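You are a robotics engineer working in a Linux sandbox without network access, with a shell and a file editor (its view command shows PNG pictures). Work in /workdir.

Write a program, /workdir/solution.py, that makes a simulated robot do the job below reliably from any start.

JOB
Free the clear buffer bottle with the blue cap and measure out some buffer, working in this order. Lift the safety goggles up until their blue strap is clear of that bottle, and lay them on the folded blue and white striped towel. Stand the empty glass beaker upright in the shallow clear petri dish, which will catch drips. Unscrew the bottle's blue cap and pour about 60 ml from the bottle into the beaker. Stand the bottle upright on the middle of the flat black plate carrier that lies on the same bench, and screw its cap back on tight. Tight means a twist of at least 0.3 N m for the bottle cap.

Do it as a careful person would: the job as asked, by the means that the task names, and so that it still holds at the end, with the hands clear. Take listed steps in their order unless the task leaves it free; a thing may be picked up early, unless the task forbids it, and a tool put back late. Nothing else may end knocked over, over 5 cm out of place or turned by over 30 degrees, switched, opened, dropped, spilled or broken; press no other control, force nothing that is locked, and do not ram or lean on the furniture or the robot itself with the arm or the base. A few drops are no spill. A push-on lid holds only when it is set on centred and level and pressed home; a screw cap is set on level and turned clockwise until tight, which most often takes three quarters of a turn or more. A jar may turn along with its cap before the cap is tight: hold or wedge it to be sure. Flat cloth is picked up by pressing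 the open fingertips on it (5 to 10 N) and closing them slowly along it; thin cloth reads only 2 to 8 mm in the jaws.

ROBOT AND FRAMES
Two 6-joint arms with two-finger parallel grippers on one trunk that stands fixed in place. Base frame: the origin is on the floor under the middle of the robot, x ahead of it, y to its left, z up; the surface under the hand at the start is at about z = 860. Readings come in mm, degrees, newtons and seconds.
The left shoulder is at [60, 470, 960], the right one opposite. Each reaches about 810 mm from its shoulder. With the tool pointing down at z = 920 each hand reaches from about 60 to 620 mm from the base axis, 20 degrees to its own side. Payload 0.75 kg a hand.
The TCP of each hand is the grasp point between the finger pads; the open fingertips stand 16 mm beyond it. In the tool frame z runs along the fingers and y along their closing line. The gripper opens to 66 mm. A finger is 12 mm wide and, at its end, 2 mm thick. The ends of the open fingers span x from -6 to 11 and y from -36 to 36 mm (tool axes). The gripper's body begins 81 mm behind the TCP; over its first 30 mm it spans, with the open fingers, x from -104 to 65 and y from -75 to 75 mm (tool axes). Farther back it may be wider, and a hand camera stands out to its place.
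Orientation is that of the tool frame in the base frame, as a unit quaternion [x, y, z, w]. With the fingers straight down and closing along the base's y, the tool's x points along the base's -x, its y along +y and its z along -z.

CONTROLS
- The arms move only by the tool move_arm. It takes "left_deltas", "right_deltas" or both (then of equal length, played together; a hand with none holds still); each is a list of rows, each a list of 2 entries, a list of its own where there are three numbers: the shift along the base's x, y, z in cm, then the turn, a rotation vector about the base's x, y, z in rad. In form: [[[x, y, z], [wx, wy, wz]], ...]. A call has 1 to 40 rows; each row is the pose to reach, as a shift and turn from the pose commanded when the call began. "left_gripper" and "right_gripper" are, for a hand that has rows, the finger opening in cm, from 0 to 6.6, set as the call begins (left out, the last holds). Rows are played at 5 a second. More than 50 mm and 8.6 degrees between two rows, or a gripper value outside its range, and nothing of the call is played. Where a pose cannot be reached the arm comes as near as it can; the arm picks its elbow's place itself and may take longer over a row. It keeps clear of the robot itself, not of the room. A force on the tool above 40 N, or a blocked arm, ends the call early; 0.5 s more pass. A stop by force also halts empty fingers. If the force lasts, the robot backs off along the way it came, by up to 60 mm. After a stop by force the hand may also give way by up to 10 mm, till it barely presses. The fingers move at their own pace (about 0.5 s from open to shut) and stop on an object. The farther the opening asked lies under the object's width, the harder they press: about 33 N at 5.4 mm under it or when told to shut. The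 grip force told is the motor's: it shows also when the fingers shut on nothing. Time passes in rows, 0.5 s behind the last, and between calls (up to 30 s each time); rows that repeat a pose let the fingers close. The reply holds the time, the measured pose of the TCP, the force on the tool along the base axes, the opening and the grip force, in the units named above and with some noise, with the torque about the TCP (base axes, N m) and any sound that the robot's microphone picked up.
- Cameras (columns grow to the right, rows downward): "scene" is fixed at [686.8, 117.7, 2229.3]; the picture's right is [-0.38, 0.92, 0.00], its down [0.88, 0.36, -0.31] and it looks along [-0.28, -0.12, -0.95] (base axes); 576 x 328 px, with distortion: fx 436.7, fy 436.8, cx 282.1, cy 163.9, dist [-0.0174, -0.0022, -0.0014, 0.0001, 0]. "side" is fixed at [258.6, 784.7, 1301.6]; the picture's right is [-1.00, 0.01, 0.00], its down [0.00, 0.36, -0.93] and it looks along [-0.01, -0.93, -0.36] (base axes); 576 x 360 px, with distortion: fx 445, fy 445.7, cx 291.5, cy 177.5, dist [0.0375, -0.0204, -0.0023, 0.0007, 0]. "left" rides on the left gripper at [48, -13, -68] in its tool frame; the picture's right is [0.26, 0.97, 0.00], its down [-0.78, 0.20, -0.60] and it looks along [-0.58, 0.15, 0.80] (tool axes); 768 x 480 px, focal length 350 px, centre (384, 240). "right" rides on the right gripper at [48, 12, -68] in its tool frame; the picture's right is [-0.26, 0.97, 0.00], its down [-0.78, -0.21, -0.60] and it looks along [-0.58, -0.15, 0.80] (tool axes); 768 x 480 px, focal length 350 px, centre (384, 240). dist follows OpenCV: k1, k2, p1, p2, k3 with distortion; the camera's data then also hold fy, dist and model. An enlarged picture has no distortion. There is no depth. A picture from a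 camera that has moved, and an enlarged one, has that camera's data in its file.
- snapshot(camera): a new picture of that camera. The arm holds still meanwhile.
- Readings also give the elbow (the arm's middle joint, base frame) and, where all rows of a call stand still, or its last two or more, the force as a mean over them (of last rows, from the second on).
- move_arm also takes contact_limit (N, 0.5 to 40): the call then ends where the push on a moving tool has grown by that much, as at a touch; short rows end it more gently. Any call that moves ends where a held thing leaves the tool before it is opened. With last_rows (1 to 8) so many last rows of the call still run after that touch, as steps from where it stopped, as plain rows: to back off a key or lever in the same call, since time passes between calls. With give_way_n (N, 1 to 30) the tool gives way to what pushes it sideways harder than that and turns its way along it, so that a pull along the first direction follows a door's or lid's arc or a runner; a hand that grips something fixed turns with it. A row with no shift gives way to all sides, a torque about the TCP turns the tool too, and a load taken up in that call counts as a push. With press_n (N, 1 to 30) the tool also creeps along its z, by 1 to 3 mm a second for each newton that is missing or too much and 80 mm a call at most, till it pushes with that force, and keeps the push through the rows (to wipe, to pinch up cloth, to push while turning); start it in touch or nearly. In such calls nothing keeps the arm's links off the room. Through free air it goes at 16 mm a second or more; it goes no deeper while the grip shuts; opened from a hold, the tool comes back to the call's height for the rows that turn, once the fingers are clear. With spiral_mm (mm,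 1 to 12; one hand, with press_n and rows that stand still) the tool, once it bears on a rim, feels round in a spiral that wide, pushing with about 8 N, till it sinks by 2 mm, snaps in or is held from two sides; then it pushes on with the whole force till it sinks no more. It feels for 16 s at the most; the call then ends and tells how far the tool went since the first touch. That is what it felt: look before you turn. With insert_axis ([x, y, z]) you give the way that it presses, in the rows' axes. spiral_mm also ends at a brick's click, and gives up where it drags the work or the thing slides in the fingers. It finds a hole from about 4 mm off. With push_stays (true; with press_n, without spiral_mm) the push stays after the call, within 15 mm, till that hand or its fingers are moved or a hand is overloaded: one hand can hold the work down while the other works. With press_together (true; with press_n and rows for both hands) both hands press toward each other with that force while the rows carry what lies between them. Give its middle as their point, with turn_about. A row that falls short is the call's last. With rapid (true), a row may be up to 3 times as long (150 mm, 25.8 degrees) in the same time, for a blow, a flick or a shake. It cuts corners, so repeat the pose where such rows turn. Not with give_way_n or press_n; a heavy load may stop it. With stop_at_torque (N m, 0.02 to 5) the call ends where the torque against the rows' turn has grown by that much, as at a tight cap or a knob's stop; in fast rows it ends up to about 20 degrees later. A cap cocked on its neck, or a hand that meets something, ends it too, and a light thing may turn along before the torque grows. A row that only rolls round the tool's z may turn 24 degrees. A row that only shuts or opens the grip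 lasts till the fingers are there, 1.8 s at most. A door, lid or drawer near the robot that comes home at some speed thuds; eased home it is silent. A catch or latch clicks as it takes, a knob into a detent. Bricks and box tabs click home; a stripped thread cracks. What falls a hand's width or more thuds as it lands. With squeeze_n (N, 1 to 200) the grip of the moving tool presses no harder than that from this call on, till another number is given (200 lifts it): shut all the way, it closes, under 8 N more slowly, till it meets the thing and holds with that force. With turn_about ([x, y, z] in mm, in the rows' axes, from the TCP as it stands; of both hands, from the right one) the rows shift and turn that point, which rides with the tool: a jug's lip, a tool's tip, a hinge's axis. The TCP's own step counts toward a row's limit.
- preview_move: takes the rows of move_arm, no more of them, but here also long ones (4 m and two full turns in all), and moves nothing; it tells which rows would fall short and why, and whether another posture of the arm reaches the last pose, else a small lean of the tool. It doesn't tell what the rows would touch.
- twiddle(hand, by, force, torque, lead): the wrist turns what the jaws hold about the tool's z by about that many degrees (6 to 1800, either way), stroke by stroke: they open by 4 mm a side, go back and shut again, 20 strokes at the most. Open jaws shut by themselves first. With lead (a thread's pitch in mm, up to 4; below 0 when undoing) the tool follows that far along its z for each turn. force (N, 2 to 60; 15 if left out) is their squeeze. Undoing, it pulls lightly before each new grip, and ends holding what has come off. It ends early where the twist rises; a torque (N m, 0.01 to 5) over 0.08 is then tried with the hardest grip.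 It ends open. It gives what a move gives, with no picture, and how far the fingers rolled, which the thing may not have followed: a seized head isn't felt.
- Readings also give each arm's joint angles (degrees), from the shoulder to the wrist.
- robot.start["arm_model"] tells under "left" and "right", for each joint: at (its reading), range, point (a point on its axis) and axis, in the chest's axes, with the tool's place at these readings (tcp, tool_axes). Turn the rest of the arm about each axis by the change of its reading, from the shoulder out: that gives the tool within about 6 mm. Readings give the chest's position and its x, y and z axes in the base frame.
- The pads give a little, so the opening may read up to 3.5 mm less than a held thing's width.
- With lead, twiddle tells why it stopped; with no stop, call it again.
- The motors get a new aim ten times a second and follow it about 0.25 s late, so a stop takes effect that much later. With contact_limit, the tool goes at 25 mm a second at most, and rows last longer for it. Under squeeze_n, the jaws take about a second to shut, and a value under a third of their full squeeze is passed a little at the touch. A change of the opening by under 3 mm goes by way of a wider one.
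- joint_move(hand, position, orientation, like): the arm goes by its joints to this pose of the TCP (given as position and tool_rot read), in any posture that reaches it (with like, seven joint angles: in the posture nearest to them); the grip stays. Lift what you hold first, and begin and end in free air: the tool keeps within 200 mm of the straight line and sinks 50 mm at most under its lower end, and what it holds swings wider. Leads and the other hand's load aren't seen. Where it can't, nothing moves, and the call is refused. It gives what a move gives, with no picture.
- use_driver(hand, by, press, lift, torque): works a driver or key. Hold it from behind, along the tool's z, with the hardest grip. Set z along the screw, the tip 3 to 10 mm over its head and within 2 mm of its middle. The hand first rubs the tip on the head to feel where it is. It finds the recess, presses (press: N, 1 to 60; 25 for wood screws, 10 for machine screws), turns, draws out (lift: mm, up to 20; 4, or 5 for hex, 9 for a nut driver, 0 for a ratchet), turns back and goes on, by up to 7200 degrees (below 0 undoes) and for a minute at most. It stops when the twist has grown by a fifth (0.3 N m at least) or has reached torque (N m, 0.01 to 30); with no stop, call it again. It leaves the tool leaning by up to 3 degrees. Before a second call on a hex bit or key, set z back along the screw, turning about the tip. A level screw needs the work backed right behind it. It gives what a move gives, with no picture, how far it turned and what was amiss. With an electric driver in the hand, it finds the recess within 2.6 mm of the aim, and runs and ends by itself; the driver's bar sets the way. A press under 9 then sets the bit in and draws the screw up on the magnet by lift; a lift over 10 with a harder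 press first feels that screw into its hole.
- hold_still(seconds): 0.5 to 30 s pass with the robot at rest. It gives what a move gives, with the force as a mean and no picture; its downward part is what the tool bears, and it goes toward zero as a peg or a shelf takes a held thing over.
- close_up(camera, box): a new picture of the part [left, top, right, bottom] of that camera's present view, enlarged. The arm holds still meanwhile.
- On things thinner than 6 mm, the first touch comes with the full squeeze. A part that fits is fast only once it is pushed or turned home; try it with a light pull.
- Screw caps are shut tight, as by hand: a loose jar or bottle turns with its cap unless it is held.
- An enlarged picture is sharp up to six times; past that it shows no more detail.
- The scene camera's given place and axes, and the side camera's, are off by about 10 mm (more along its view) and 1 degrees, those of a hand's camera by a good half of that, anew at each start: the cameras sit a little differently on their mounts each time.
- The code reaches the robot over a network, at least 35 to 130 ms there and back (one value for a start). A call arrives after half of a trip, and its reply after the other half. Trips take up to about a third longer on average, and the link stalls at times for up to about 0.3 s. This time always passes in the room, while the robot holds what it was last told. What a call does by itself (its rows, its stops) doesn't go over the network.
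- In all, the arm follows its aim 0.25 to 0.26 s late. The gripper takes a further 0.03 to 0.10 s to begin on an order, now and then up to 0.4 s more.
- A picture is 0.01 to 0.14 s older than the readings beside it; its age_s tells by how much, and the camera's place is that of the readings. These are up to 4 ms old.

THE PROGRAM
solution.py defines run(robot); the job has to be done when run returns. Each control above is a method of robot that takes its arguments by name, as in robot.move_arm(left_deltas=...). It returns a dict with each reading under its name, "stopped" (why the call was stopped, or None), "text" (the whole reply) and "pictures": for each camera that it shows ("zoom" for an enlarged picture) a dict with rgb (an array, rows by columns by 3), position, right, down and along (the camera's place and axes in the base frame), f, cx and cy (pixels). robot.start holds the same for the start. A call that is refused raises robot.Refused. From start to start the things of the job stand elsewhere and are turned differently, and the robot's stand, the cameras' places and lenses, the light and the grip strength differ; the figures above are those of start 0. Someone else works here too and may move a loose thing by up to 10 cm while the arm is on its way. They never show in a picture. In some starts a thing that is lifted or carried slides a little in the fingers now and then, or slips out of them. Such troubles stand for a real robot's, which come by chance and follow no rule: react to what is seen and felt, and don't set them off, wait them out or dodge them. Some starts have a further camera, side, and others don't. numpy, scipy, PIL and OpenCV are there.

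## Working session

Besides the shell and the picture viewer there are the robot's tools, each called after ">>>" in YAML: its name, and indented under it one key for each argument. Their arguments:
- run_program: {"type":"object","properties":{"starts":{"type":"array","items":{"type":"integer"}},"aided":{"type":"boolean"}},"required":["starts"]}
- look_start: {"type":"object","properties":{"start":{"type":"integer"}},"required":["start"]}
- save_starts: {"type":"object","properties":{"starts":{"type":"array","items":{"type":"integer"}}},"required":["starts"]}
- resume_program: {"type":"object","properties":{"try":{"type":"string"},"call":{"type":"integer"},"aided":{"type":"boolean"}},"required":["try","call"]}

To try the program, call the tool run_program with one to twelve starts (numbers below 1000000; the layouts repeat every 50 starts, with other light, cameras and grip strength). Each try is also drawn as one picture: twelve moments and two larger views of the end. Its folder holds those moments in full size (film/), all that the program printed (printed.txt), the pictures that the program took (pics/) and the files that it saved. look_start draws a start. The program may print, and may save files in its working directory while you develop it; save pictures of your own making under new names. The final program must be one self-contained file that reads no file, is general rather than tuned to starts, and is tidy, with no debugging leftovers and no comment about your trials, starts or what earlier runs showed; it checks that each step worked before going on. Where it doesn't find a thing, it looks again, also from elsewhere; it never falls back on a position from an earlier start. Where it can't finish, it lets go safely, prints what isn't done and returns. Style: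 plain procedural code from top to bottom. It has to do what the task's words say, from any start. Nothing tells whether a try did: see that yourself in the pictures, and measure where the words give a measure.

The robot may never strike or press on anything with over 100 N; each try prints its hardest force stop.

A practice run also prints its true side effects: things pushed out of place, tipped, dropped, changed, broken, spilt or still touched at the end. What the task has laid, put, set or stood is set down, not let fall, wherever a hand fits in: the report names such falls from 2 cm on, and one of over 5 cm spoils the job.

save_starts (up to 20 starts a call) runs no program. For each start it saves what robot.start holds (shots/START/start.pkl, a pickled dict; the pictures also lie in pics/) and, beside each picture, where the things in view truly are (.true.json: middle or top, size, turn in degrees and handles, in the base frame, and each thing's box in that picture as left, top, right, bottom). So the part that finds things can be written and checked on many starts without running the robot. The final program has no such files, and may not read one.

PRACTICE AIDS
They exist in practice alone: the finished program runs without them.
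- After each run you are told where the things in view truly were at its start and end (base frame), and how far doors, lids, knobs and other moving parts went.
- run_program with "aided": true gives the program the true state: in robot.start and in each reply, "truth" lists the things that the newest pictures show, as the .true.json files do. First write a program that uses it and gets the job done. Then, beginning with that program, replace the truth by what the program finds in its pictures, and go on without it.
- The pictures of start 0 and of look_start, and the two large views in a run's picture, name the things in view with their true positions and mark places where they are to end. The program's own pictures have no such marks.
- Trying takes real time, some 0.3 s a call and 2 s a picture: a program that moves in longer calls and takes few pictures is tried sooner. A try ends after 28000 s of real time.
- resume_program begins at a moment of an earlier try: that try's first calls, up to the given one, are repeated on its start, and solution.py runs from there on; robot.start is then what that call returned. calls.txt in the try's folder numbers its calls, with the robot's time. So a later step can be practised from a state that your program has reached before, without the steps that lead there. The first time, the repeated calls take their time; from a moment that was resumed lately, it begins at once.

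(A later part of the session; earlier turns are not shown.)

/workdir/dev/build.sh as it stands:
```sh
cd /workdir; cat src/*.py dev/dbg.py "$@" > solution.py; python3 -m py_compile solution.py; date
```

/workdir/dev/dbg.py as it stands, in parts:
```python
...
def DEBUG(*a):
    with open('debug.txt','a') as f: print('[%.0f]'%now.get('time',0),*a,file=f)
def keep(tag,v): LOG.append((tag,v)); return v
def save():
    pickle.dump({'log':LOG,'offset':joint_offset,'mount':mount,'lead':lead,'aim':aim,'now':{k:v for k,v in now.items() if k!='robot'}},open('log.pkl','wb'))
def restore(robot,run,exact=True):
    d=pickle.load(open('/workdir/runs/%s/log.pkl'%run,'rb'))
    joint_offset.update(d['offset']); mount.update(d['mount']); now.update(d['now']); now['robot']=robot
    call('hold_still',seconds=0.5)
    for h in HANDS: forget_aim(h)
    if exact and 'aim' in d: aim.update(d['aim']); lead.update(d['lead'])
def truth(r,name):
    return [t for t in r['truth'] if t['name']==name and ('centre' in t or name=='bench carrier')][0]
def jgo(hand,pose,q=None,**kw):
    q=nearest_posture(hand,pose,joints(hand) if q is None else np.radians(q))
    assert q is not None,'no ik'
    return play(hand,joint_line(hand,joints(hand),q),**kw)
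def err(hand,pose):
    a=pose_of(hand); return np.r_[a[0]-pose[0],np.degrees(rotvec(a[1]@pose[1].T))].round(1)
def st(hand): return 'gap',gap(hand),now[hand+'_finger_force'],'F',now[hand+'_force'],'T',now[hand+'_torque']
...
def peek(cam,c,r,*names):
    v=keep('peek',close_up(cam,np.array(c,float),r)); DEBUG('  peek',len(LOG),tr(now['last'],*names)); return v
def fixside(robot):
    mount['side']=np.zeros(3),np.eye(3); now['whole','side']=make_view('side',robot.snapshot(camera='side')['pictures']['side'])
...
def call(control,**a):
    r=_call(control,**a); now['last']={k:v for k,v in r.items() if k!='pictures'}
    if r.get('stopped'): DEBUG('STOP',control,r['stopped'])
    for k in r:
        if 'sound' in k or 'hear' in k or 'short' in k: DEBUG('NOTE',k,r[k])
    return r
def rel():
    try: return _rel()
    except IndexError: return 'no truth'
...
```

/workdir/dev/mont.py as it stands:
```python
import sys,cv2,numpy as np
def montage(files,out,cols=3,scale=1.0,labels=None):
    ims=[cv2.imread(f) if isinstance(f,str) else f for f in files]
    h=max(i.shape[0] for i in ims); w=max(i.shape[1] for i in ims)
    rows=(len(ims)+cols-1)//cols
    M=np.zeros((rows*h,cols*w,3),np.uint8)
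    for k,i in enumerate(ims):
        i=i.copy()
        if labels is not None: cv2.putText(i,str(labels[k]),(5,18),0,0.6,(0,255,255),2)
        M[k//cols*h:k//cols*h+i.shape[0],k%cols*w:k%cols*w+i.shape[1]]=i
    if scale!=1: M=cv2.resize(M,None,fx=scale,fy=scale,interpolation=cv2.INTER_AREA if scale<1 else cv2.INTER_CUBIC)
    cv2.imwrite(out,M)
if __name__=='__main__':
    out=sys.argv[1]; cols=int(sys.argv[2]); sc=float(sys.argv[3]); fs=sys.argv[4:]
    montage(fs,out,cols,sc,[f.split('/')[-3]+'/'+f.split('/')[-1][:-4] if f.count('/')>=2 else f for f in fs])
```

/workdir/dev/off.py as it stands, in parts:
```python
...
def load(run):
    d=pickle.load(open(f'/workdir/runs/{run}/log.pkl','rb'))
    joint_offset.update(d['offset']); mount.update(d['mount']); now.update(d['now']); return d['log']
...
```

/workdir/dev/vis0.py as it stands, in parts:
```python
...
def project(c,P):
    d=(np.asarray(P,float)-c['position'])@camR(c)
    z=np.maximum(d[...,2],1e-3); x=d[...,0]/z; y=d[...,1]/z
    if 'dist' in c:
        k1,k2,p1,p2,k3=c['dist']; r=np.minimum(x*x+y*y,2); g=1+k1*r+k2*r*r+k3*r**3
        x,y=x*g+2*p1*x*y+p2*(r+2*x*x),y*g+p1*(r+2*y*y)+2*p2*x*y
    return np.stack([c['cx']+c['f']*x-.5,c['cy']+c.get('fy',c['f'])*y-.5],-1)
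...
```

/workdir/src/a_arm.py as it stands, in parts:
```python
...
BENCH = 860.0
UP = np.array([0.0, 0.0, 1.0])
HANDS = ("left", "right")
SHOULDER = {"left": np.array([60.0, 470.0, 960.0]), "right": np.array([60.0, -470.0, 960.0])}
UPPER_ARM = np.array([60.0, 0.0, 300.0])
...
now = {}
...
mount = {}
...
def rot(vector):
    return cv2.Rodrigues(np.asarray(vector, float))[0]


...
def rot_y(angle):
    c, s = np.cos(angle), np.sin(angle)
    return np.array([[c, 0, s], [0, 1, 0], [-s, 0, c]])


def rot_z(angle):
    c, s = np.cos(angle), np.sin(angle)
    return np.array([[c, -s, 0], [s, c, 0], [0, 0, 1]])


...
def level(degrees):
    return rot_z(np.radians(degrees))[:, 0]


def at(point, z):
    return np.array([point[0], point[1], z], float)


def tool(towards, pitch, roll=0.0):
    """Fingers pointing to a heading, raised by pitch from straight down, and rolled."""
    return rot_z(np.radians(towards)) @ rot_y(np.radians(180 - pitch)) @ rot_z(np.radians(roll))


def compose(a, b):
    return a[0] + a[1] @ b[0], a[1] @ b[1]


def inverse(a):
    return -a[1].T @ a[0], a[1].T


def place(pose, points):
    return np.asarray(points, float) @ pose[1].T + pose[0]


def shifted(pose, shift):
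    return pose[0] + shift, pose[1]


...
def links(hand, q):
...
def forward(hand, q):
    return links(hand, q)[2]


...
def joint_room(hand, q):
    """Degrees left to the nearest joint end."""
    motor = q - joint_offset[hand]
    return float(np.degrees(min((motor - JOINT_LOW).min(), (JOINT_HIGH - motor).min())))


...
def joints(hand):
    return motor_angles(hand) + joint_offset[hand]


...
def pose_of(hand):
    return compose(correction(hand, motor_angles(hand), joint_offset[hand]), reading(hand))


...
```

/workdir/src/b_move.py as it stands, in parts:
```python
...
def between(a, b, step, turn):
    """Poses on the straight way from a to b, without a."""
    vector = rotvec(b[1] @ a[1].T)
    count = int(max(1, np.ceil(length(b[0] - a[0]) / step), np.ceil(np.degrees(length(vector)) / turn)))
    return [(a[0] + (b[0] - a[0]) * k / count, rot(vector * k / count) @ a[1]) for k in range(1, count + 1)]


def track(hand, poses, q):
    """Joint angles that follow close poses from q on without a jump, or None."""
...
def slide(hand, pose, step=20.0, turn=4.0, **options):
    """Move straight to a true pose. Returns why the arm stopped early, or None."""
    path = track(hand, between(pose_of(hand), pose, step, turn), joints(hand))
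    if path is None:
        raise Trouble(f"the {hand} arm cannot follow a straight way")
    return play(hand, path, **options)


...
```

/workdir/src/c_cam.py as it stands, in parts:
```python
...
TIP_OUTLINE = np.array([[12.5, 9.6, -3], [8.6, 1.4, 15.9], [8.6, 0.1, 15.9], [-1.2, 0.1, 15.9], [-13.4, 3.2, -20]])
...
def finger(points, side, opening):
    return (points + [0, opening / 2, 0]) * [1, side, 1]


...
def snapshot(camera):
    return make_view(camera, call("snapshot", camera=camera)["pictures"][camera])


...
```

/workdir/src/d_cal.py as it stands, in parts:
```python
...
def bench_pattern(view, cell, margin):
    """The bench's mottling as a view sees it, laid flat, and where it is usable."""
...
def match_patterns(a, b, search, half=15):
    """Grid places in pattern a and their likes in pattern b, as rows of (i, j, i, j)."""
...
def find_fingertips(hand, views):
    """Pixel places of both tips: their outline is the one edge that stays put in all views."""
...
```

View /workdir/pics/m.png

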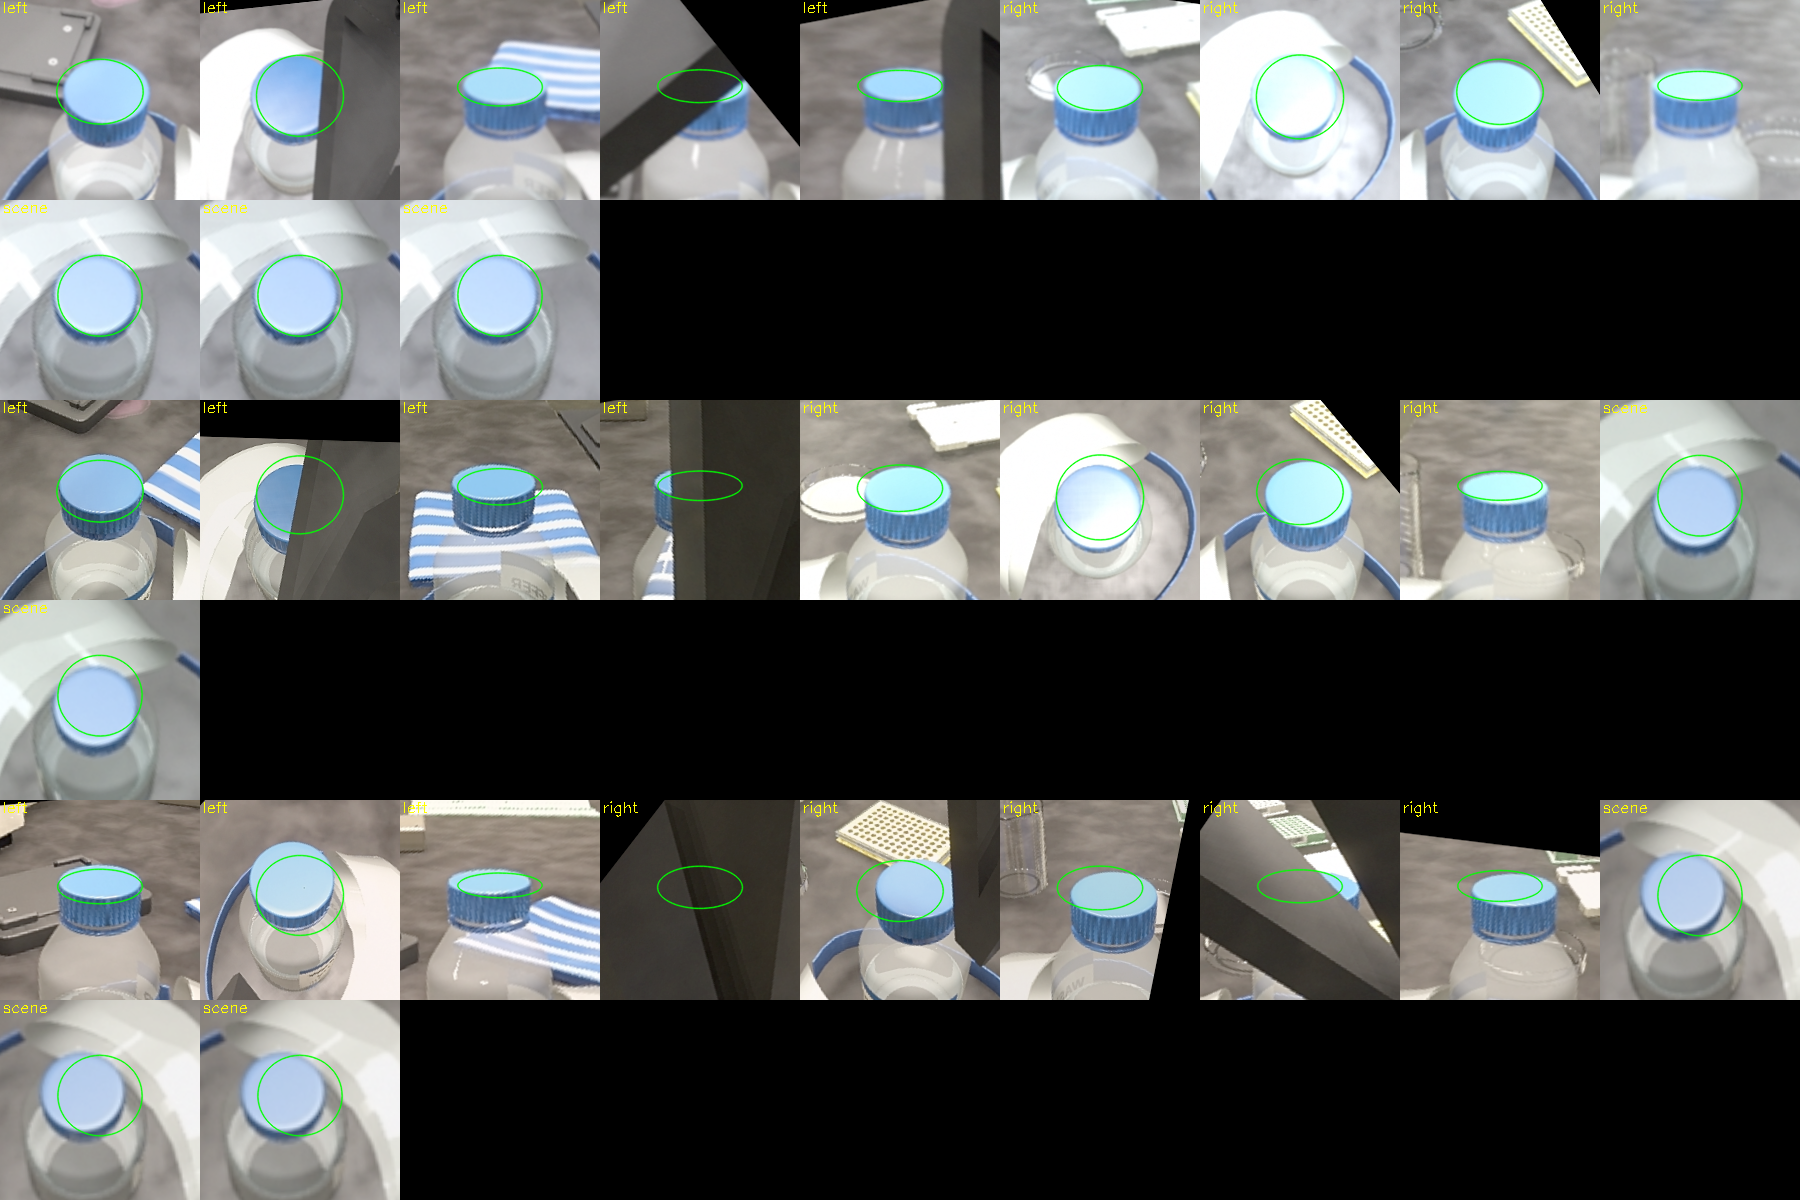

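```bash
cd /workdir; cat > dev/cal2.py <<'EOF'
from dev.off import *
import time
for s in(2,5,22):
    V=dict(load(f'006_start{s}'))['views']
    for v in V: fix(v)
    t=time.time(); cell=1.5
    patterns=[bench_pattern(v,cell,8) for v in V]; t1=time.time(); index=[];rays=[]
    for a,b in itertools.combinations(range(len(V)),2):
        if V[a]['camera'] in HANDS or V[b]['camera'] in HANDS:
            for f in match_patterns(patterns[a],patterns[b],4):
                pts=[at(bench_origin+cell*p,BENCH) for p in(f[:2],f[2:])]
                index.append([a,b]); rays.append([place(inverse(V[k]['pose']),p) for k,p in zip((a,b),pts)])
    t2=time.time()
    tips={h:find_fingertips(h,[v for v in V if v['camera']==h]) for h in HANDS}
    print(s,len(index),t1-t,t2-t1,time.time()-t2)
    pickle.dump((np.array(index),np.array(rays),tips,[{k:x for k,x in v.items() if k!='rgb'} for v in V],dict(joint_offset),dict(mount)),open(f'dev/m{s}.pkl','wb'))
EOF
python3 -m dev.cal2
cat > dev/cal3.py <<'EOF'
from dev.off import *
def rx(a): return rot([a,0,0])
def fk(h,q,P):
    sh=SHOULDER[h]+P['base']; 
    q=q+np.radians(P['off']); e,w,(p,R)=links(h,q)
    g2=((e+w)/2+ (p-e)*.3-SHOULDER[h])[:2]; g2=np.hypot(*g2)/400; g3=(np.hypot(*(p*.5+w*.5-SHOULDER[h])[:2])-np.hypot(*(e-SHOULDER[h])[:2]))/400
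    fore=rot_z(q[0])@rot_y(q[1]+q[2]); a4=fore[:,2]; a5=(fore@rot_z(q[3]))[:,1]; a6=R[:,2]; com=R@[-.15,0,1]
    tq=[0,g2,g3,np.cross(com,-UP)@a4,np.cross(com,-UP)@a5,np.cross(com,-UP)@a6*5]
    q=q+np.radians(P['flex'])*tq+np.radians(P['lash'])*np.tanh(np.array(tq)*30)+np.radians(P['gain'])*(q-[0,0,1.57,0,1.57,0])
    B=rot(np.radians([*P['tilt'],0]))
    up=B@rot_z(q[0])@rx(np.radians(P['skew'][0]))@rot_y(q[1]); el=sh+up@(UPPER_ARM+[0,P['len'][3],P['len'][0]]); fo=up@rx(np.radians(P['skew'][1]))@rot_y(q[2]); wr=el+fo[:,2]*(300+P['len'][1])
    ax=fo@rot_z(q[3])@rx(np.radians(P['skew'][2]))@rot_y(q[4])@rot_z(q[5]); return wr+ax[:,2]*(200+P['len'][2]),ax
SZ=dict(off=(6,2.5),mp=(3,6),mr=(3,.7),base=(3,5),tilt=(2,.5),len=(4,3),flex=(6,1),lash=(6,.5),gain=(6,.5),skew=(3,.5),foc=(1,.01))
def fit(s,use):
    index,rays,tips,V,jo,mo=pickle.load(open(f'dev/m{s}.pkl','rb')); mount.update(mo)
    sub=np.random.default_rng(0).permutation(len(index))[:2500]; index=index[sub]; rays=rays[sub]
    keys=['off','mp','mr']+use; n=sum(SZ[k][0] for k in keys); spread=np.r_[np.tile(np.concatenate([[SZ[k][1]]*SZ[k][0] for k in keys]),2),10,10,20,1,1,1]
    def un(x):
        out={}
        for i,h in enumerate(HANDS):
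            P={k:np.zeros(v[0]) for k,v in SZ.items()}; j=i*n
            for k in keys: P[k]=x[j:j+SZ[k][0]]; j+=SZ[k][0]
            out[h]=P
        return out
    sharp=np.array([1. if v['camera'] in HANDS else .3 for v in V])[index]
    def cams(x):
        P=un(x); M={h:compose(mo[h,'told'],(P[h]['mp'],rot(np.radians(P[h]['mr'])))) for h in HANDS}; C=[]
        for v in V:
            h=v['camera']
            if h in HANDS: C.append(compose(compose(compose(fk(h,v['motor'],P[h]),inverse(forward(h,v['motor']))),v['reading']),M[h]))
            else: C.append(compose(v['told'],(x[-6:-3],rot(np.radians(x[-3:])))))
        return C,M,P
    def be(C,P):
        pos,ax=(np.array(p)[index] for p in zip(*C)); f=np.array([P[v['camera']]['foc'][0] if v['camera'] in HANDS else 0 for v in V])[index]
        way=np.einsum('nkij,nkj->nki',ax,rays*(1+f[...,None]*[0,0,1])); way*=(BENCH-pos[...,2:])/way[...,2:]
        return np.diff((pos+way)[...,:2],axis=1)[:,0]*500/np.linalg.norm(np.linalg.norm(way,axis=2)*sharp,axis=1)[:,None]
    hv={v['camera']:v for v in V if v['camera'] in HANDS}
    def er(x):
        C,M,P=cams(x); te=[project(v,finger(TIP_OUTLINE[2],sd,v['gap']),M[h])-t for h,v in hv.items() for sd,t in zip((-1,1),tips[h])]
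        return np.r_[(be(C,P)*w).ravel(),2*np.ravel(te),x/spread]
    x=np.zeros(2*n+6); w=np.ones((len(index),1))*.3
    for it in range(6):
        r=er(x); J=np.stack([(er(x+np.eye(len(x))[i]*spread[i]*1e-3)-r)/(spread[i]*1e-3) for i in range(len(x))],1); x=x-np.linalg.lstsq(J,r,rcond=None)[0]
        C,M,P=cams(x); ap=np.linalg.norm(be(C,P),axis=1,keepdims=True); w=.7/np.sqrt(1+(ap/(3 if it<2 else 1))**2)
    print(s,use,np.percentile(ap,[50,75,90]).round(2),*[f"{k} {P['left'][k]} {P['right'][k]}" for k in ['off']+use],sep='  ')
    return C,V
if __name__=='__main__':
  for use in[[],['base'],['tilt'],['len'],['flex'],['lash'],['gain'],['skew'],['foc']]:
    for s in(2,5,22): fit(s,use)
EOF
python3 -m dev.cal3
```

```text
2 6873 3.797029495239258 52.279316663742065 0.37168312072753906
5 6259 2.8726863861083984 46.22658944129944 0.26927781105041504
22 6128 2.708944797515869 48.258660316467285 0.33714866638183594
2  []  [0.65 1.16 1.77]  off [ 0.25 -0.17  0.31 -1.05  0.07 -0.63] [ 0.38  0.44 -0.71 -1.58  1.82 -4.31]
5  []  [0.77 1.2  1.8 ]  off [ 1.19  0.03 -0.37 -3.67  0.02 -1.49] [ 1.38  0.18 -0.19 -4.39 -0.6  -5.7 ]
22  []  [0.99 1.66 2.3 ]  off [-0.73 -0.35  0.23 -0.87 -4.26  2.59] [-0.93 -0.35  0.67 -0.2  -0.57 -2.68]
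2  ['base']  [0.64 1.15 1.76]  off [ 0.2  -0.15  0.26 -1.05  0.08 -0.64] [ 0.35  0.43 -0.76 -1.58  1.86 -4.3 ]  base [-0.14 -0.26 -0.11] [-0.66 -0.72 -0.5 ]
5  ['base']  [0.73 1.16 1.77]  off [ 1.3  -0.01 -0.48 -3.68  0.12 -1.52] [ 1.5   0.21 -0.26 -4.39 -0.56 -5.71]  base [-1.13  0.93 -1.85] [ 0.57  0.73 -0.4 ]
22  ['base']  [0.9  1.53 2.21]  off [-0.24 -0.47  0.03 -0.9  -4.07  2.62] [-0.44 -0.25  0.63 -0.21 -0.58 -2.7 ]  base [-5.56  1.3  -3.51] [2.01 1.16 0.9 ]
2  ['tilt']  [0.63 1.14 1.73]  off [ 0.27 -0.13  0.29 -1.04  0.08 -0.62] [ 0.41  0.56 -0.64 -1.58  1.75 -4.28]  tilt [-0.03  0.02] [ 0.07 -0.17]
5  ['tilt']  [0.64 1.05 1.66]  off [ 1.18  0.27 -0.44 -3.62  0.04 -1.51] [ 1.35  0.04 -0.36 -4.37 -0.47 -5.83]  tilt [-0.23  0.05] [-0.14  0.28]
22  ['tilt']  [0.71 1.16 1.71]  off [-0.61 -0.66 -0.04 -0.88 -4.03  2.74] [-0.86 -0.34  0.74 -0.2  -0.61 -2.71]  tilt [0.09 0.72] [ 0.   -0.11]
2  ['len']  [0.61 1.13 1.72]  off [ 0.18 -0.08  0.22 -1.05  0.08 -0.63] [ 0.36  0.42 -0.67 -1.59  1.73 -4.24]  len [ 0.1  -0.15 -0.34  0.18] [-0.03 -1.15  0.72  0.08]
5  ['len']  [0.68 1.11 1.7 ]  off [ 1.16  0.2  -0.46 -3.67 -0.07 -1.53] [ 1.39 -0.03 -0.09 -4.34 -0.54 -5.7 ]  len [ 1.25 -1.16  0.62  0.41] [-1.54  1.    0.35 -0.63]
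22  ['len']  [0.96 1.56 2.24]  off [-0.84 -0.49  0.29 -0.97 -4.16  2.58] [-1.02 -0.37  0.68 -0.23 -0.61 -2.67]  len [-1.22  1.73 -0.39  1.62] [ 0.07 -0.72  0.24  0.77]
2  ['flex']  [0.61 1.1  1.71]  off [ 0.21 -0.27  0.28 -1.07  0.09 -0.64] [ 0.4  -0.11 -0.32 -1.59  1.69 -4.23]  flex [0.   0.06 0.04 0.09 0.02 0.13] [ 0.    0.31 -0.07  0.   -0.01  0.13]
5  ['flex']  [0.72 1.17 1.74]  off [ 1.16  0.12 -0.24 -3.6  -0.06 -1.6 ] [ 1.35  0.35 -0.39 -4.37 -0.53 -5.75]  flex [ 0.   -0.02 -0.17 -0.2   0.09  0.11] [ 0.   -0.1   0.06  0.06  0.    0.07]
22  ['flex']  [0.79 1.35 2.01]  off [-0.77  0.69 -0.45 -0.86 -3.96  2.76] [-1.01 -0.65  1.01 -0.24 -0.73 -2.61]  flex [ 0.   -0.5  -0.16  0.2   0.3  -0.35] [ 0.    0.14 -0.07 -0.13  0.03 -0.06]
2  ['lash']  [0.65 1.15 1.77]  off [ 0.26 -0.18  0.29 -1.06  0.07 -0.63] [ 0.39  0.43 -0.73 -1.59  1.82 -4.28]  lash [ 0.   -0.01  0.01  0.02  0.02 -0.  ] [ 0.    0.04 -0.01 -0.02 -0.    0.05]
5  ['lash']  [0.71 1.14 1.75]  off [ 1.15  0.04 -0.42 -3.68  0.02 -1.49] [ 1.34  0.14 -0.17 -4.38 -0.54 -5.71]  lash [-0.   -0.01 -0.03  0.02  0.07  0.03] [-0.    0.   -0.01  0.04 -0.02 -0.  ]
22  ['lash']  [0.87 1.47 2.12]  off [-0.7  -0.5   0.35 -0.93 -4.14  2.6 ] [-0.84 -0.31  0.6  -0.21 -0.61 -2.69]  lash [-0.   -0.05 -0.01  0.13  0.   -0.08] [ 0.    0.01  0.05 -0.03  0.01  0.01]
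2  ['gain']  [0.61 1.1  1.68]  off [ 0.18 -0.23  0.34 -1.06  0.04 -0.6 ] [ 0.36  0.15 -0.41 -1.59  1.73 -4.25]  gain [-0.03  0.05 -0.01 -0.06 -0.04 -0.01] [0.03 0.33 0.11 0.   0.02 0.02]
5  ['gain']  [0.71 1.13 1.71]  off [ 1.08  0.18 -0.43 -3.64 -0.03 -1.56] [ 1.3   0.15 -0.15 -4.36 -0.63 -5.77]  gain [-0.06  0.12  0.14  0.14  0.05  0.01] [ 0.01 -0.31 -0.24 -0.07 -0.1  -0.02]
22  ['gain']  [0.83 1.34 1.96]  off [-0.8   0.31 -0.6  -0.92 -4.01  2.75] [-1.21 -0.67  1.01 -0.22 -0.64 -2.65]  gain [-0.   -0.57 -0.13 -0.11 -0.27  0.02] [ 0.13  0.21  0.05  0.04 -0.05  0.01]
2  ['skew']  [0.61 1.09 1.69]  off [ 0.19 -0.13  0.28 -0.99  0.08 -0.67] [ 0.39  0.36 -0.58 -1.59  1.78 -4.46]  skew [-0.04 -0.03  0.  ] [ 0.04 -0.    0.15]
5  ['skew']  [0.73 1.17 1.76]  off [ 1.12  0.05 -0.41 -3.47  0.03 -1.54] [ 1.4   0.16 -0.18 -4.48 -0.6  -5.68]  skew [-0.28  0.02  0.  ] [0.11 0.   0.  ]
22  ['skew']  [0.96 1.54 2.24]  off [-0.74 -0.31  0.12 -0.73 -4.24  2.47] [-1.02 -0.39  0.65 -0.18 -0.58 -2.64]  skew [-0.32  0.15  0.11] [-0.01 -0.03 -0.06]
2  ['foc']  [0.63 1.13 1.74]  off [ 0.23 -0.15  0.31 -1.05  0.07 -0.63] [ 0.39  0.46 -0.7  -1.59  1.82 -4.31]  foc [-0.] [-0.]
5  ['foc']  [0.76 1.2  1.78]  off [ 1.2   0.02 -0.38 -3.67  0.02 -1.51] [ 1.37  0.16 -0.19 -4.38 -0.6  -5.72]  foc [0.] [0.]
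22  ['foc']  [0.93 1.58 2.14]  off [-0.71 -0.44  0.17 -0.88 -4.27  2.59] [-1.01 -0.34  0.65 -0.21 -0.56 -2.69]  foc [0.01] [0.]
```

```bash
cd /workdir; cat > dev/cal4.py <<'EOF'
from dev.cal3 import *
for use in[['tilt','base'],['tilt','base','flex'],['tilt','base','len','skew'],['tilt','base','gain']]:
    for s in(2,5,22): fit(s,use)
EOF
python3 -m dev.cal4
```

```text
2  ['tilt', 'base']  [0.61 1.09 1.71]  off [ 0.21 -0.09  0.22 -1.04  0.1  -0.65] [ 0.39  0.55 -0.69 -1.57  1.81 -4.24]  tilt [-0.03 -0.03] [ 0.09 -0.28]  base [ 0.18 -0.22 -0.46] [-0.23 -0.79 -1.44]
5  ['tilt', 'base']  [0.63 1.05 1.65]  off [ 1.24  0.23 -0.43 -3.63  0.06 -1.54] [ 1.42  0.1  -0.37 -4.37 -0.5  -5.83]  tilt [-0.24  0.01] [-0.14  0.29]  base [-1.21  0.66 -0.91] [-0.42  0.39  0.89]
22  ['tilt', 'base']  [0.7  1.15 1.7 ]  off [-0.17 -0.68 -0.04 -0.88 -4.01  2.74] [-0.41 -0.31  0.74 -0.2  -0.63 -2.72]  tilt [0.07 0.69] [-0.01 -0.07]  base [-5.87  1.03 -0.69] [1.34 0.95 0.88]
2  ['tilt', 'base', 'flex']  [0.58 1.06 1.68]  off [ 0.19 -0.21  0.26 -1.05  0.1  -0.62] [ 0.41  0.17 -0.49 -1.58  1.82 -4.2 ]  tilt [-0.07 -0.01] [ 0.1  -0.23]  base [-0.04 -0.36  0.02] [-0.23 -0.48 -2.14]  flex [0.   0.09 0.03 0.11 0.04 0.12] [ 0.    0.21 -0.03  0.01 -0.17  0.  ]
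5  ['tilt', 'base', 'flex']  [0.59 1.04 1.64]  off [ 1.23 -0.25 -0.13 -3.6  -0.01 -1.61] [ 1.45  0.08 -0.43 -4.37 -0.46 -5.81]  tilt [-0.17  0.17] [-0.14  0.28]  base [-1.14  0.46 -0.81] [-0.46  0.53  0.25]  flex [-0.    0.23 -0.11 -0.12 -0.07  0.12] [ 0.   -0.01  0.06 -0.02 -0.12  0.04]
22  ['tilt', 'base', 'flex']  [0.65 1.08 1.61]  off [-0.21 -0.05 -0.38 -0.85 -3.96  2.71] [-0.46 -0.37  0.74 -0.22 -0.65 -2.64]  tilt [0.05 0.59] [-0.08  0.01]  base [-6.09  1.68  0.21] [1.5  0.45 0.33]  flex [-0.   -0.24 -0.08 -0.04  0.12  0.23] [ 0.   -0.01 -0.03 -0.2  -0.15 -0.01]
2  ['tilt', 'base', 'len', 'skew']  [0.56 1.05 1.68]  off [ 0.17 -0.18  0.27 -1.05  0.1  -0.69] [ 0.41  0.37 -0.58 -1.47  1.75 -4.34]  tilt [-0.02  0.01] [-0.06 -0.15]  base [ 0.42 -2.6  -1.18] [-0.46  1.19 -1.25]  len [-1.58 -1.55 -1.28  0.3 ] [-0.88 -1.58 -0.13 -0.93]  skew [ 0.06 -0.06  0.02] [-0.08  0.03  0.12]
5  ['tilt', 'base', 'len', 'skew']  [0.54 0.98 1.6 ]  off [ 1.31  0.35 -0.59 -3.4   0.06 -1.59] [ 1.54  0.02 -0.27 -4.36 -0.48 -5.82]  tilt [-0.24  0.1 ] [-0.1  0.2]  base [-1.06  1.97 -0.75] [-0.26 -0.74  0.89]  len [ 1.3  -0.75 -0.17 -2.36] [-0.19  1.55  1.01 -0.48]  skew [-0.14 -0.01  0.07] [-0.04  0.07  0.04]
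22  ['tilt', 'base', 'len', 'skew']  [0.61 1.03 1.57]  off [-0.09 -0.51 -0.13 -0.38 -3.92  2.79] [-0.4  -0.1   0.53 -0.23 -0.65 -2.66]  tilt [-0.1   0.54] [-0.03 -0.09]  base [-5.88  6.12 -0.25] [ 1.01 -4.35  2.26]  len [ 2.29  3.68  0.55 -3.72] [4.08 3.17 2.58 0.3 ]  skew [-0.58  0.14  0.04] [ 0.01  0.   -0.02]
2  ['tilt', 'base', 'gain']  [0.59 1.06 1.69]  off [ 0.16 -0.11  0.28 -1.04  0.05 -0.62] [ 0.34  0.31 -0.58 -1.58  1.84 -4.24]  tilt [-0.08 -0.02] [ 0.04 -0.2 ]  base [ 0.18 -0.38 -0.  ] [-0.25 -0.75 -1.77]  gain [-0.03  0.04 -0.02 -0.08 -0.06  0.  ] [0.04 0.26 0.11 0.01 0.09 0.  ]
5  ['tilt', 'base', 'gain']  [0.58 1.01 1.59]  off [ 1.21  0.07 -0.35 -3.61  0.01 -1.57] [ 1.45  0.06 -0.38 -4.36 -0.49 -5.84]  tilt [-0.15  0.17] [-0.15  0.27]  base [-1.36  0.91 -0.39] [-0.18  0.45 -0.1 ]  gain [-0.04  0.3   0.17  0.09  0.08  0.01] [-0.02 -0.11 -0.07  0.04  0.09 -0.02]
22  ['tilt', 'base', 'gain']  [0.61 1.01 1.56]  off [-0.17 -0.05 -0.6  -0.87 -3.97  2.73] [-0.53 -0.13  0.36 -0.23 -0.5  -2.68]  tilt [0.04 0.6 ] [-0.1  -0.02]  base [-5.87  3.18  1.76] [ 1.56 -1.11  1.41]  gain [ 0.03 -0.03  0.23  0.04 -0.06  0.05] [ 0.06  0.28  0.37  0.19  0.24 -0.01]
```

```bash
cd /workdir; cat > dev/exp12.py <<'EOF'
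def run(robot):
    restore(robot,'012_start2'); fixside(robot)
    g='right'; h='left'
    slide(g,shifted(pose_of(g),25*UP)); jgo(g,(np.array([300,-400,1160.]),tool(20,0,-160)))
    b=np.array(truth(now['last'],'buffer bottle')['centre']); B=(at(b,860),rot_z(np.radians(-65))); hold=compose(inverse(B),pose_of(h)); DEBUG(hold,rel())
    K=np.array([293,249,955.])
    def pose(hd,s,tilt,up):
        R=rot(level(hd)*np.radians(-s*tilt))@rot_z(np.radians(hd)); side=level(hd+90*s)
        lip=K-15*side+up*UP
        return compose((lip-R@[0,s*18.5,148],R),hold)
    def way(hd,s):
        P=[shifted(pose_of(h),40*UP)]; R0=pose(hd,s,0,95)
        P+=[(at(P[0][0],R0[0][2]),P[0][1]),R0]+[pose(hd,s,t,np.interp(t,[0,60,70],[95,32,25])) for t in range(5,90,5)]
        ps=[]; a=pose_of(h)
        for p in P: ps+=between(a,p,20,4); a=p
        return track(h,ps,joints(h))
    best=[]
    for hd in range(-130,60,10):
        for s in(1,-1):
            w=way(hd,s)
            if w: best.append((min(min(joint_room(h,q),abs(np.degrees(q[4]))) for q in w),hd,s))
    DEBUG(sorted(best)[::-1][:6]); _,hd,s=max(best)
    R0=pose(hd,s,0,95); slide(h,(at(pose_of(h)[0],R0[0][2]),pose_of(h)[1])); slide(h,R0); DEBUG(err(h,R0),np.degrees(joints(h)))
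    peek('side',K,130,'buffer bottle','lab beaker')
    for t in(20,40,55,60,64,67,70,72,74,76,78,80):
        P=pose(hd,s,t,np.interp(t,[0,60,70],[95,32,25])); slide(h,P,turn=2); r=call('hold_still',seconds=3)
        DEBUG(t,err(h,P),st(h),[x for x in r['truth'] if x['name'] in('buffer bottle','lab beaker')],[l for l in r['text'].split('\n') if not l.startswith(('left','right','chest','time'))])
        if t>=60: peek('side',K,90)
    keep('hand',snapshot(h)); peek('scene',K,90)
    for t in(60,30,0): slide(h,pose(hd,s,t,np.interp(t,[0,60,70],[95,32,25])))
    peek('side',K,130,'buffer bottle','lab beaker')
    save()
EOF
sh dev/build.sh dev/exp12.py
```

```text
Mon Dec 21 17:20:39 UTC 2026
```

>>> resume_program:
  try: "012_start2"
  call: 193
  aided: true

```text
start 2: the program ran to its end; ended at 314 s after 46 calls; force stops 0; side effects: beaker tipped; spilled 12 ml or g; buffer is still touched; buffer/cap is still touched; beaker is still touched; something was spilt; picture: runs/018_start2/film.png
truly, at the start (base frame, mm): safety goggles middle [365.0, 50.0, 897.0], turned -90.0 degrees; blotting towel top [285.0, -250.0, 876.0], turned -109.0 degrees; lab beaker middle [292.0, 248.0, 907.0], turned -101.0 degrees; petri dish top [429.0, 298.0, 864.0], turned 71.0 degrees; buffer bottle middle [375.0, 50.0, 934.0], turned -90.0 degrees; bench carrier top [555.0, -46.0, 884.0], turned -68.0 degrees; bottle cap middle [375.0, 50.0, 1003.0], turned -90.0 degrees; petri dish middle [429.0, 298.0, 867.0], turned 71.0 degrees; blotting towel middle [285.0, -250.0, 868.0], turned -109.0 degrees; teaching block middle [550.0, -610.0, 877.0], turned -82.0 degrees; plate lid middle [570.0, 170.0, 872.0], turned -6.0 degrees; microplate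 middle [570.0, 170.0, 867.0], turned -6.0 degrees; bench plate reader open key middle [671.0, -278.0, 1042.0], slid to -0.0 (shut 0.0, open 3.0); plate nest middle [570.0, 360.0, 872.0], turned -90.0 degrees
truly, at the end (base frame, mm): safety goggles middle [284.0, -247.0, 914.0], turned -96.0 degrees; blotting towel top [285.0, -250.0, 876.0], turned -109.0 degrees; lab beaker middle [161.0, 341.0, 874.0], turned 160.0 degrees; petri dish top [429.0, 298.0, 864.0], turned 71.0 degrees; buffer bottle middle [298.0, 214.0, 976.0], turned -29.0 degrees; bench carrier top [555.0, -46.0, 884.0], turned -68.0 degrees; bottle cap middle [299.0, -402.0, 1159.0], turned 153.0 degrees; petri dish middle [429.0, 298.0, 867.0], turned 71.0 degrees; plate lid middle [570.0, 170.0, 872.0], turned -6.0 degrees; microplate middle [570.0, 170.0, 867.0], turned -6.0 degrees; plate nest middle [570.0, 360.0, 872.0], turned -90.0 degrees; blotting towel middle [285.0, -250.0, 868.0], turned -109.0 degrees; plate carrier middle [560.0, -44.0, 875.0], turned -68.0 degrees; microplate middle [580.0, 520.0, 867.0], turned -95.0 degrees; bench plate reader open key middle [671.0, -278.0, 1042.0], slid to -0.0 (shut 0.0, open 3.0); teaching block middle [550.0, -610.0, 877.0], turned -82.0 degrees
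truly, parts that move: bench plate reader open key slides from 0 (shut) to 3 (open) mm: -0 at the start, -0 to -0 on the way, -0 at the end; bench plate reader read key slides from 0 (shut) to 3 (open) mm: -0 at the start, -0 to -0 on the way, -0 at the end
```

```bash
cd /workdir; cut -c1-560 runs/018_start2/debug.txt | grep -v peek; python3 dev/mont.py pics/m.png 4 0.75 $(ls runs/018_start2/pics/*.png | tail -n 13)
```

```text
[239] (array([19.41, -1.56, 77.29]), array([[-0.16, -0.01,  0.99],
       [ 0.  ,  1.  ,  0.01],
       [-0.99,  0.  , -0.16]])) cap-b [   4. -356.  223.] 257 tilt 0 1 b [299.0, -44.0, 934.0] -104
[239] [(22.642096153318445, 10, 1), (21.461872227671467, -90, -1), (21.42833715797668, 0, 1), (20.666864952442445, -100, -1), (17.57430938056093, 20, 1), (15.862988651076236, -110, -1)]
[246] [-3.2  0.3  0.7 -2.3  1.1  0.2] [-77.86   8.34 132.21 -95.25 -80.53  38.17]
[252] 20 [ 1.4 -3.1  1.4 -0.  -0.8 -0.4] ('gap', 57.9, 29.3, 'F', [-1.8, 1.4, 2.7], 'T', [0.18, -0.24, 0.11]) [{'name': 'lab beaker', 'centre': [312.0, 272.0, 918.0], 'size': [75.0, 71.0, 95.0], 'yaw': -99.0, 'tilt': 36, 'foot_top_z': [853.0, 983.0]}, {'name': 'buffer bottle', 'centre': [306.0, 187.0, 967.0], 'size': [66.0, 66.0, 148.0], 'yaw': -28.0, 'tilt': 21, 'foot_top_z': [882.0, 1053.0]}] []
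[259] 40 [-1.5  2.1 -3.5  0.7  0.3 -0.3] ('gap', 57.3, 28.8, 'F', [-2.2, 8.3, 1.3], 'T', [0.13, -0.25, 0.2]) [{'name': 'lab beaker', 'centre': [308.0, 256.0, 912.0], 'size': [75.0, 71.0, 95.0], 'yaw': -87.0, 'tilt': 60, 'foot_top_z': [851.0, 974.0]}, {'name': 'buffer bottle', 'centre': [304.0, 173.0, 961.0], 'size': [66.0, 66.0, 148.0], 'yaw': -22.0, 'tilt': 39, 'foot_top_z': [874.0, 1047.0]}] []
[265] 55 [ 0.8  2.6  0.5 -0.1 -0.5  0.7] ('gap', 57.3, 28.1, 'F', [-2.2, 8.3, 2.5], 'T', [0.04, 0.3, -0.11]) [{'name': 'lab beaker', 'centre': [161.0, 341.0, 874.0], 'size': [75.0, 71.0, 95.0], 'yaw': 160.0, 'tilt': 98, 'foot_top_z': [824.0, 924.0]}, {'name': 'buffer bottle', 'centre': [308.0, 164.0, 967.0], 'size': [66.0, 66.0, 148.0], 'yaw': -13.0, 'tilt': 55, 'foot_top_z': [886.0, 1047.0]}] []
[270] 60 [-1.6 -1.6 -0.2 -0.1  0.  -0.4] ('gap', 57.3, 27.7, 'F', [-1.6, 7.0, 1.3], 'T', [0.13, -0.18, 0.27]) [{'name': 'lab beaker', 'centre': [161.0, 341.0, 874.0], 'size': [75.0, 71.0, 95.0], 'yaw': 160.0, 'tilt': 98, 'foot_top_z': [824.0, 924.0]}, {'name': 'buffer bottle', 'centre': [306.0, 158.0, 968.0], 'size': [66.0, 66.0, 148.0], 'yaw': -11.0, 'tilt': 60, 'foot_top_z': [891.0, 1045.0]}] []
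[274] 64 [ 0.9  2.7  0.7  0.  -0.4  0.5] ('gap', 57.3, 28.4, 'F', [-0.3, 0.6, 0.7], 'T', [0.12, 0.3, -0.08]) [{'name': 'lab beaker', 'centre': [161.0, 341.0, 874.0], 'size': [75.0, 71.0, 95.0], 'yaw': 160.0, 'tilt': 98, 'foot_top_z': [824.0, 924.0]}, {'name': 'buffer bottle', 'centre': [309.0, 161.0, 971.0], 'size': [66.0, 66.0, 148.0], 'yaw': -8.0, 'tilt': 64, 'foot_top_z': [897.0, 1045.0]}] []
[279] 67 [-1.6 -1.2  2.3 -0.  -0.1 -0.5] ('gap', 57.3, 28.5, 'F', [0.8, -4.9, -10.1], 'T', [0.1, -0.17, 0.25]) [{'name': 'lab beaker', 'centre': [161.0, 341.0, 874.0], 'size': [75.0, 71.0, 95.0], 'yaw': 160.0, 'tilt': 98, 'foot_top_z': [824.0, 924.0]}, {'name': 'buffer bottle', 'centre': [306.0, 157.0, 974.0], 'size': [66.0, 66.0, 148.0], 'yaw': -6.0, 'tilt': 67, 'foot_top_z': [903.0, 1046.0]}] []
[284] 70 [ 0.6  0.9 -1.6  0.1  0.1  0.3] ('gap', 57.3, 28.5, 'F', [-0.7, 5.0, 2.3], 'T', [0.08, 0.27, -0.08]) [{'name': 'lab beaker', 'centre': [161.0, 341.0, 874.0], 'size': [75.0, 71.0, 95.0], 'yaw': 160.0, 'tilt': 98, 'foot_top_z': [824.0, 924.0]}, {'name': 'buffer bottle', 'centre': [309.0, 158.0, 972.0], 'size': [66.0, 66.0, 148.0], 'yaw': -4.0, 'tilt': 70, 'foot_top_z': [904.0, 1041.0]}] []
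[289] 72 [-0.8  2.2  1.6 -0.  -0.2  0.1] ('gap', 57.3, 28.5, 'F', [3.0, -9.6, -10.1], 'T', [0.08, 0.25, -0.09]) [{'name': 'lab beaker', 'centre': [161.0, 341.0, 874.0], 'size': [75.0, 71.0, 95.0], 'yaw': 160.0, 'tilt': 98, 'foot_top_z': [824.0, 924.0]}, {'name': 'buffer bottle', 'centre': [307.0, 160.0, 978.0], 'size': [66.0, 66.0, 148.0], 'yaw': -2.0, 'tilt': 72, 'foot_top_z': [912.0, 1045.0]}] []
[293] 74 [-0.3 -1.2  2.3 -0.6 -0.3 -0.1] ('gap', 57.3, 28.5, 'F', [-0.6, 4.9, -6.0], 'T', [0.02, 0.03, -0.19]) [{'name': 'lab beaker', 'centre': [161.0, 341.0, 874.0], 'size': [75.0, 71.0, 95.0], 'yaw': 160.0, 'tilt': 98, 'foot_top_z': [824.0, 924.0]}, {'name': 'buffer bottle', 'centre': [308.0, 156.0, 982.0], 'size': [66.0, 66.0, 148.0], 'yaw': 0.0, 'tilt': 75, 'foot_top_z': [918.0, 1046.0]}] []
[298] 76 [-0.9  3.1 -1.9  0.3  0.3  0.3] ('gap', 57.3, 28.2, 'F', [1.7, -10.8, -9.7], 'T', [0.12, 0.13, -0.07]) [{'name': 'lab beaker', 'centre': [161.0, 341.0, 874.0], 'size': [75.0, 71.0, 95.0], 'yaw': 160.0, 'tilt': 98, 'foot_top_z': [824.0, 924.0]}, {'name': 'buffer bottle', 'centre': [307.0, 160.0, 980.0], 'size': [66.0, 66.0, 148.0], 'yaw': 1.0, 'tilt': 76, 'foot_top_z': [917.0, 1044.0]}] []
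[302] 78 [ 0.3 -0.2  0.7 -0.3 -0.3 -0.1] ('gap', 57.3, 28.4, 'F', [-1.9, 0.1, -11.6], 'T', [0.1, 0.28, -0.07]) [{'name': 'lab beaker', 'centre': [161.0, 341.0, 874.0], 'size': [75.0, 71.0, 95.0], 'yaw': 160.0, 'tilt': 98, 'foot_top_z': [824.0, 924.0]}, {'name': 'buffer bottle', 'centre': [308.0, 157.0, 986.0], 'size': [66.0, 66.0, 148.0], 'yaw': 2.0, 'tilt': 78, 'foot_top_z': [926.0, 1046.0]}] []
[307] 80 [-1.2  1.4 -0.5  0.2 -0.   0.1] ('gap', 57.3, 28.3, 'F', [3.5, -10.0, -9.1], 'T', [0.08, 0.16, -0.28]) [{'name': 'lab beaker', 'centre': [161.0, 341.0, 874.0], 'size': [75.0, 71.0, 95.0], 'yaw': 160.0, 'tilt': 98, 'foot_top_z': [824.0, 924.0]}, {'name': 'buffer bottle', 'centre': [307.0, 159.0, 987.0], 'size': [66.0, 66.0, 148.0], 'yaw': 4.0, 'tilt': 80, 'foot_top_z': [928.0, 1046.0]}] []
```

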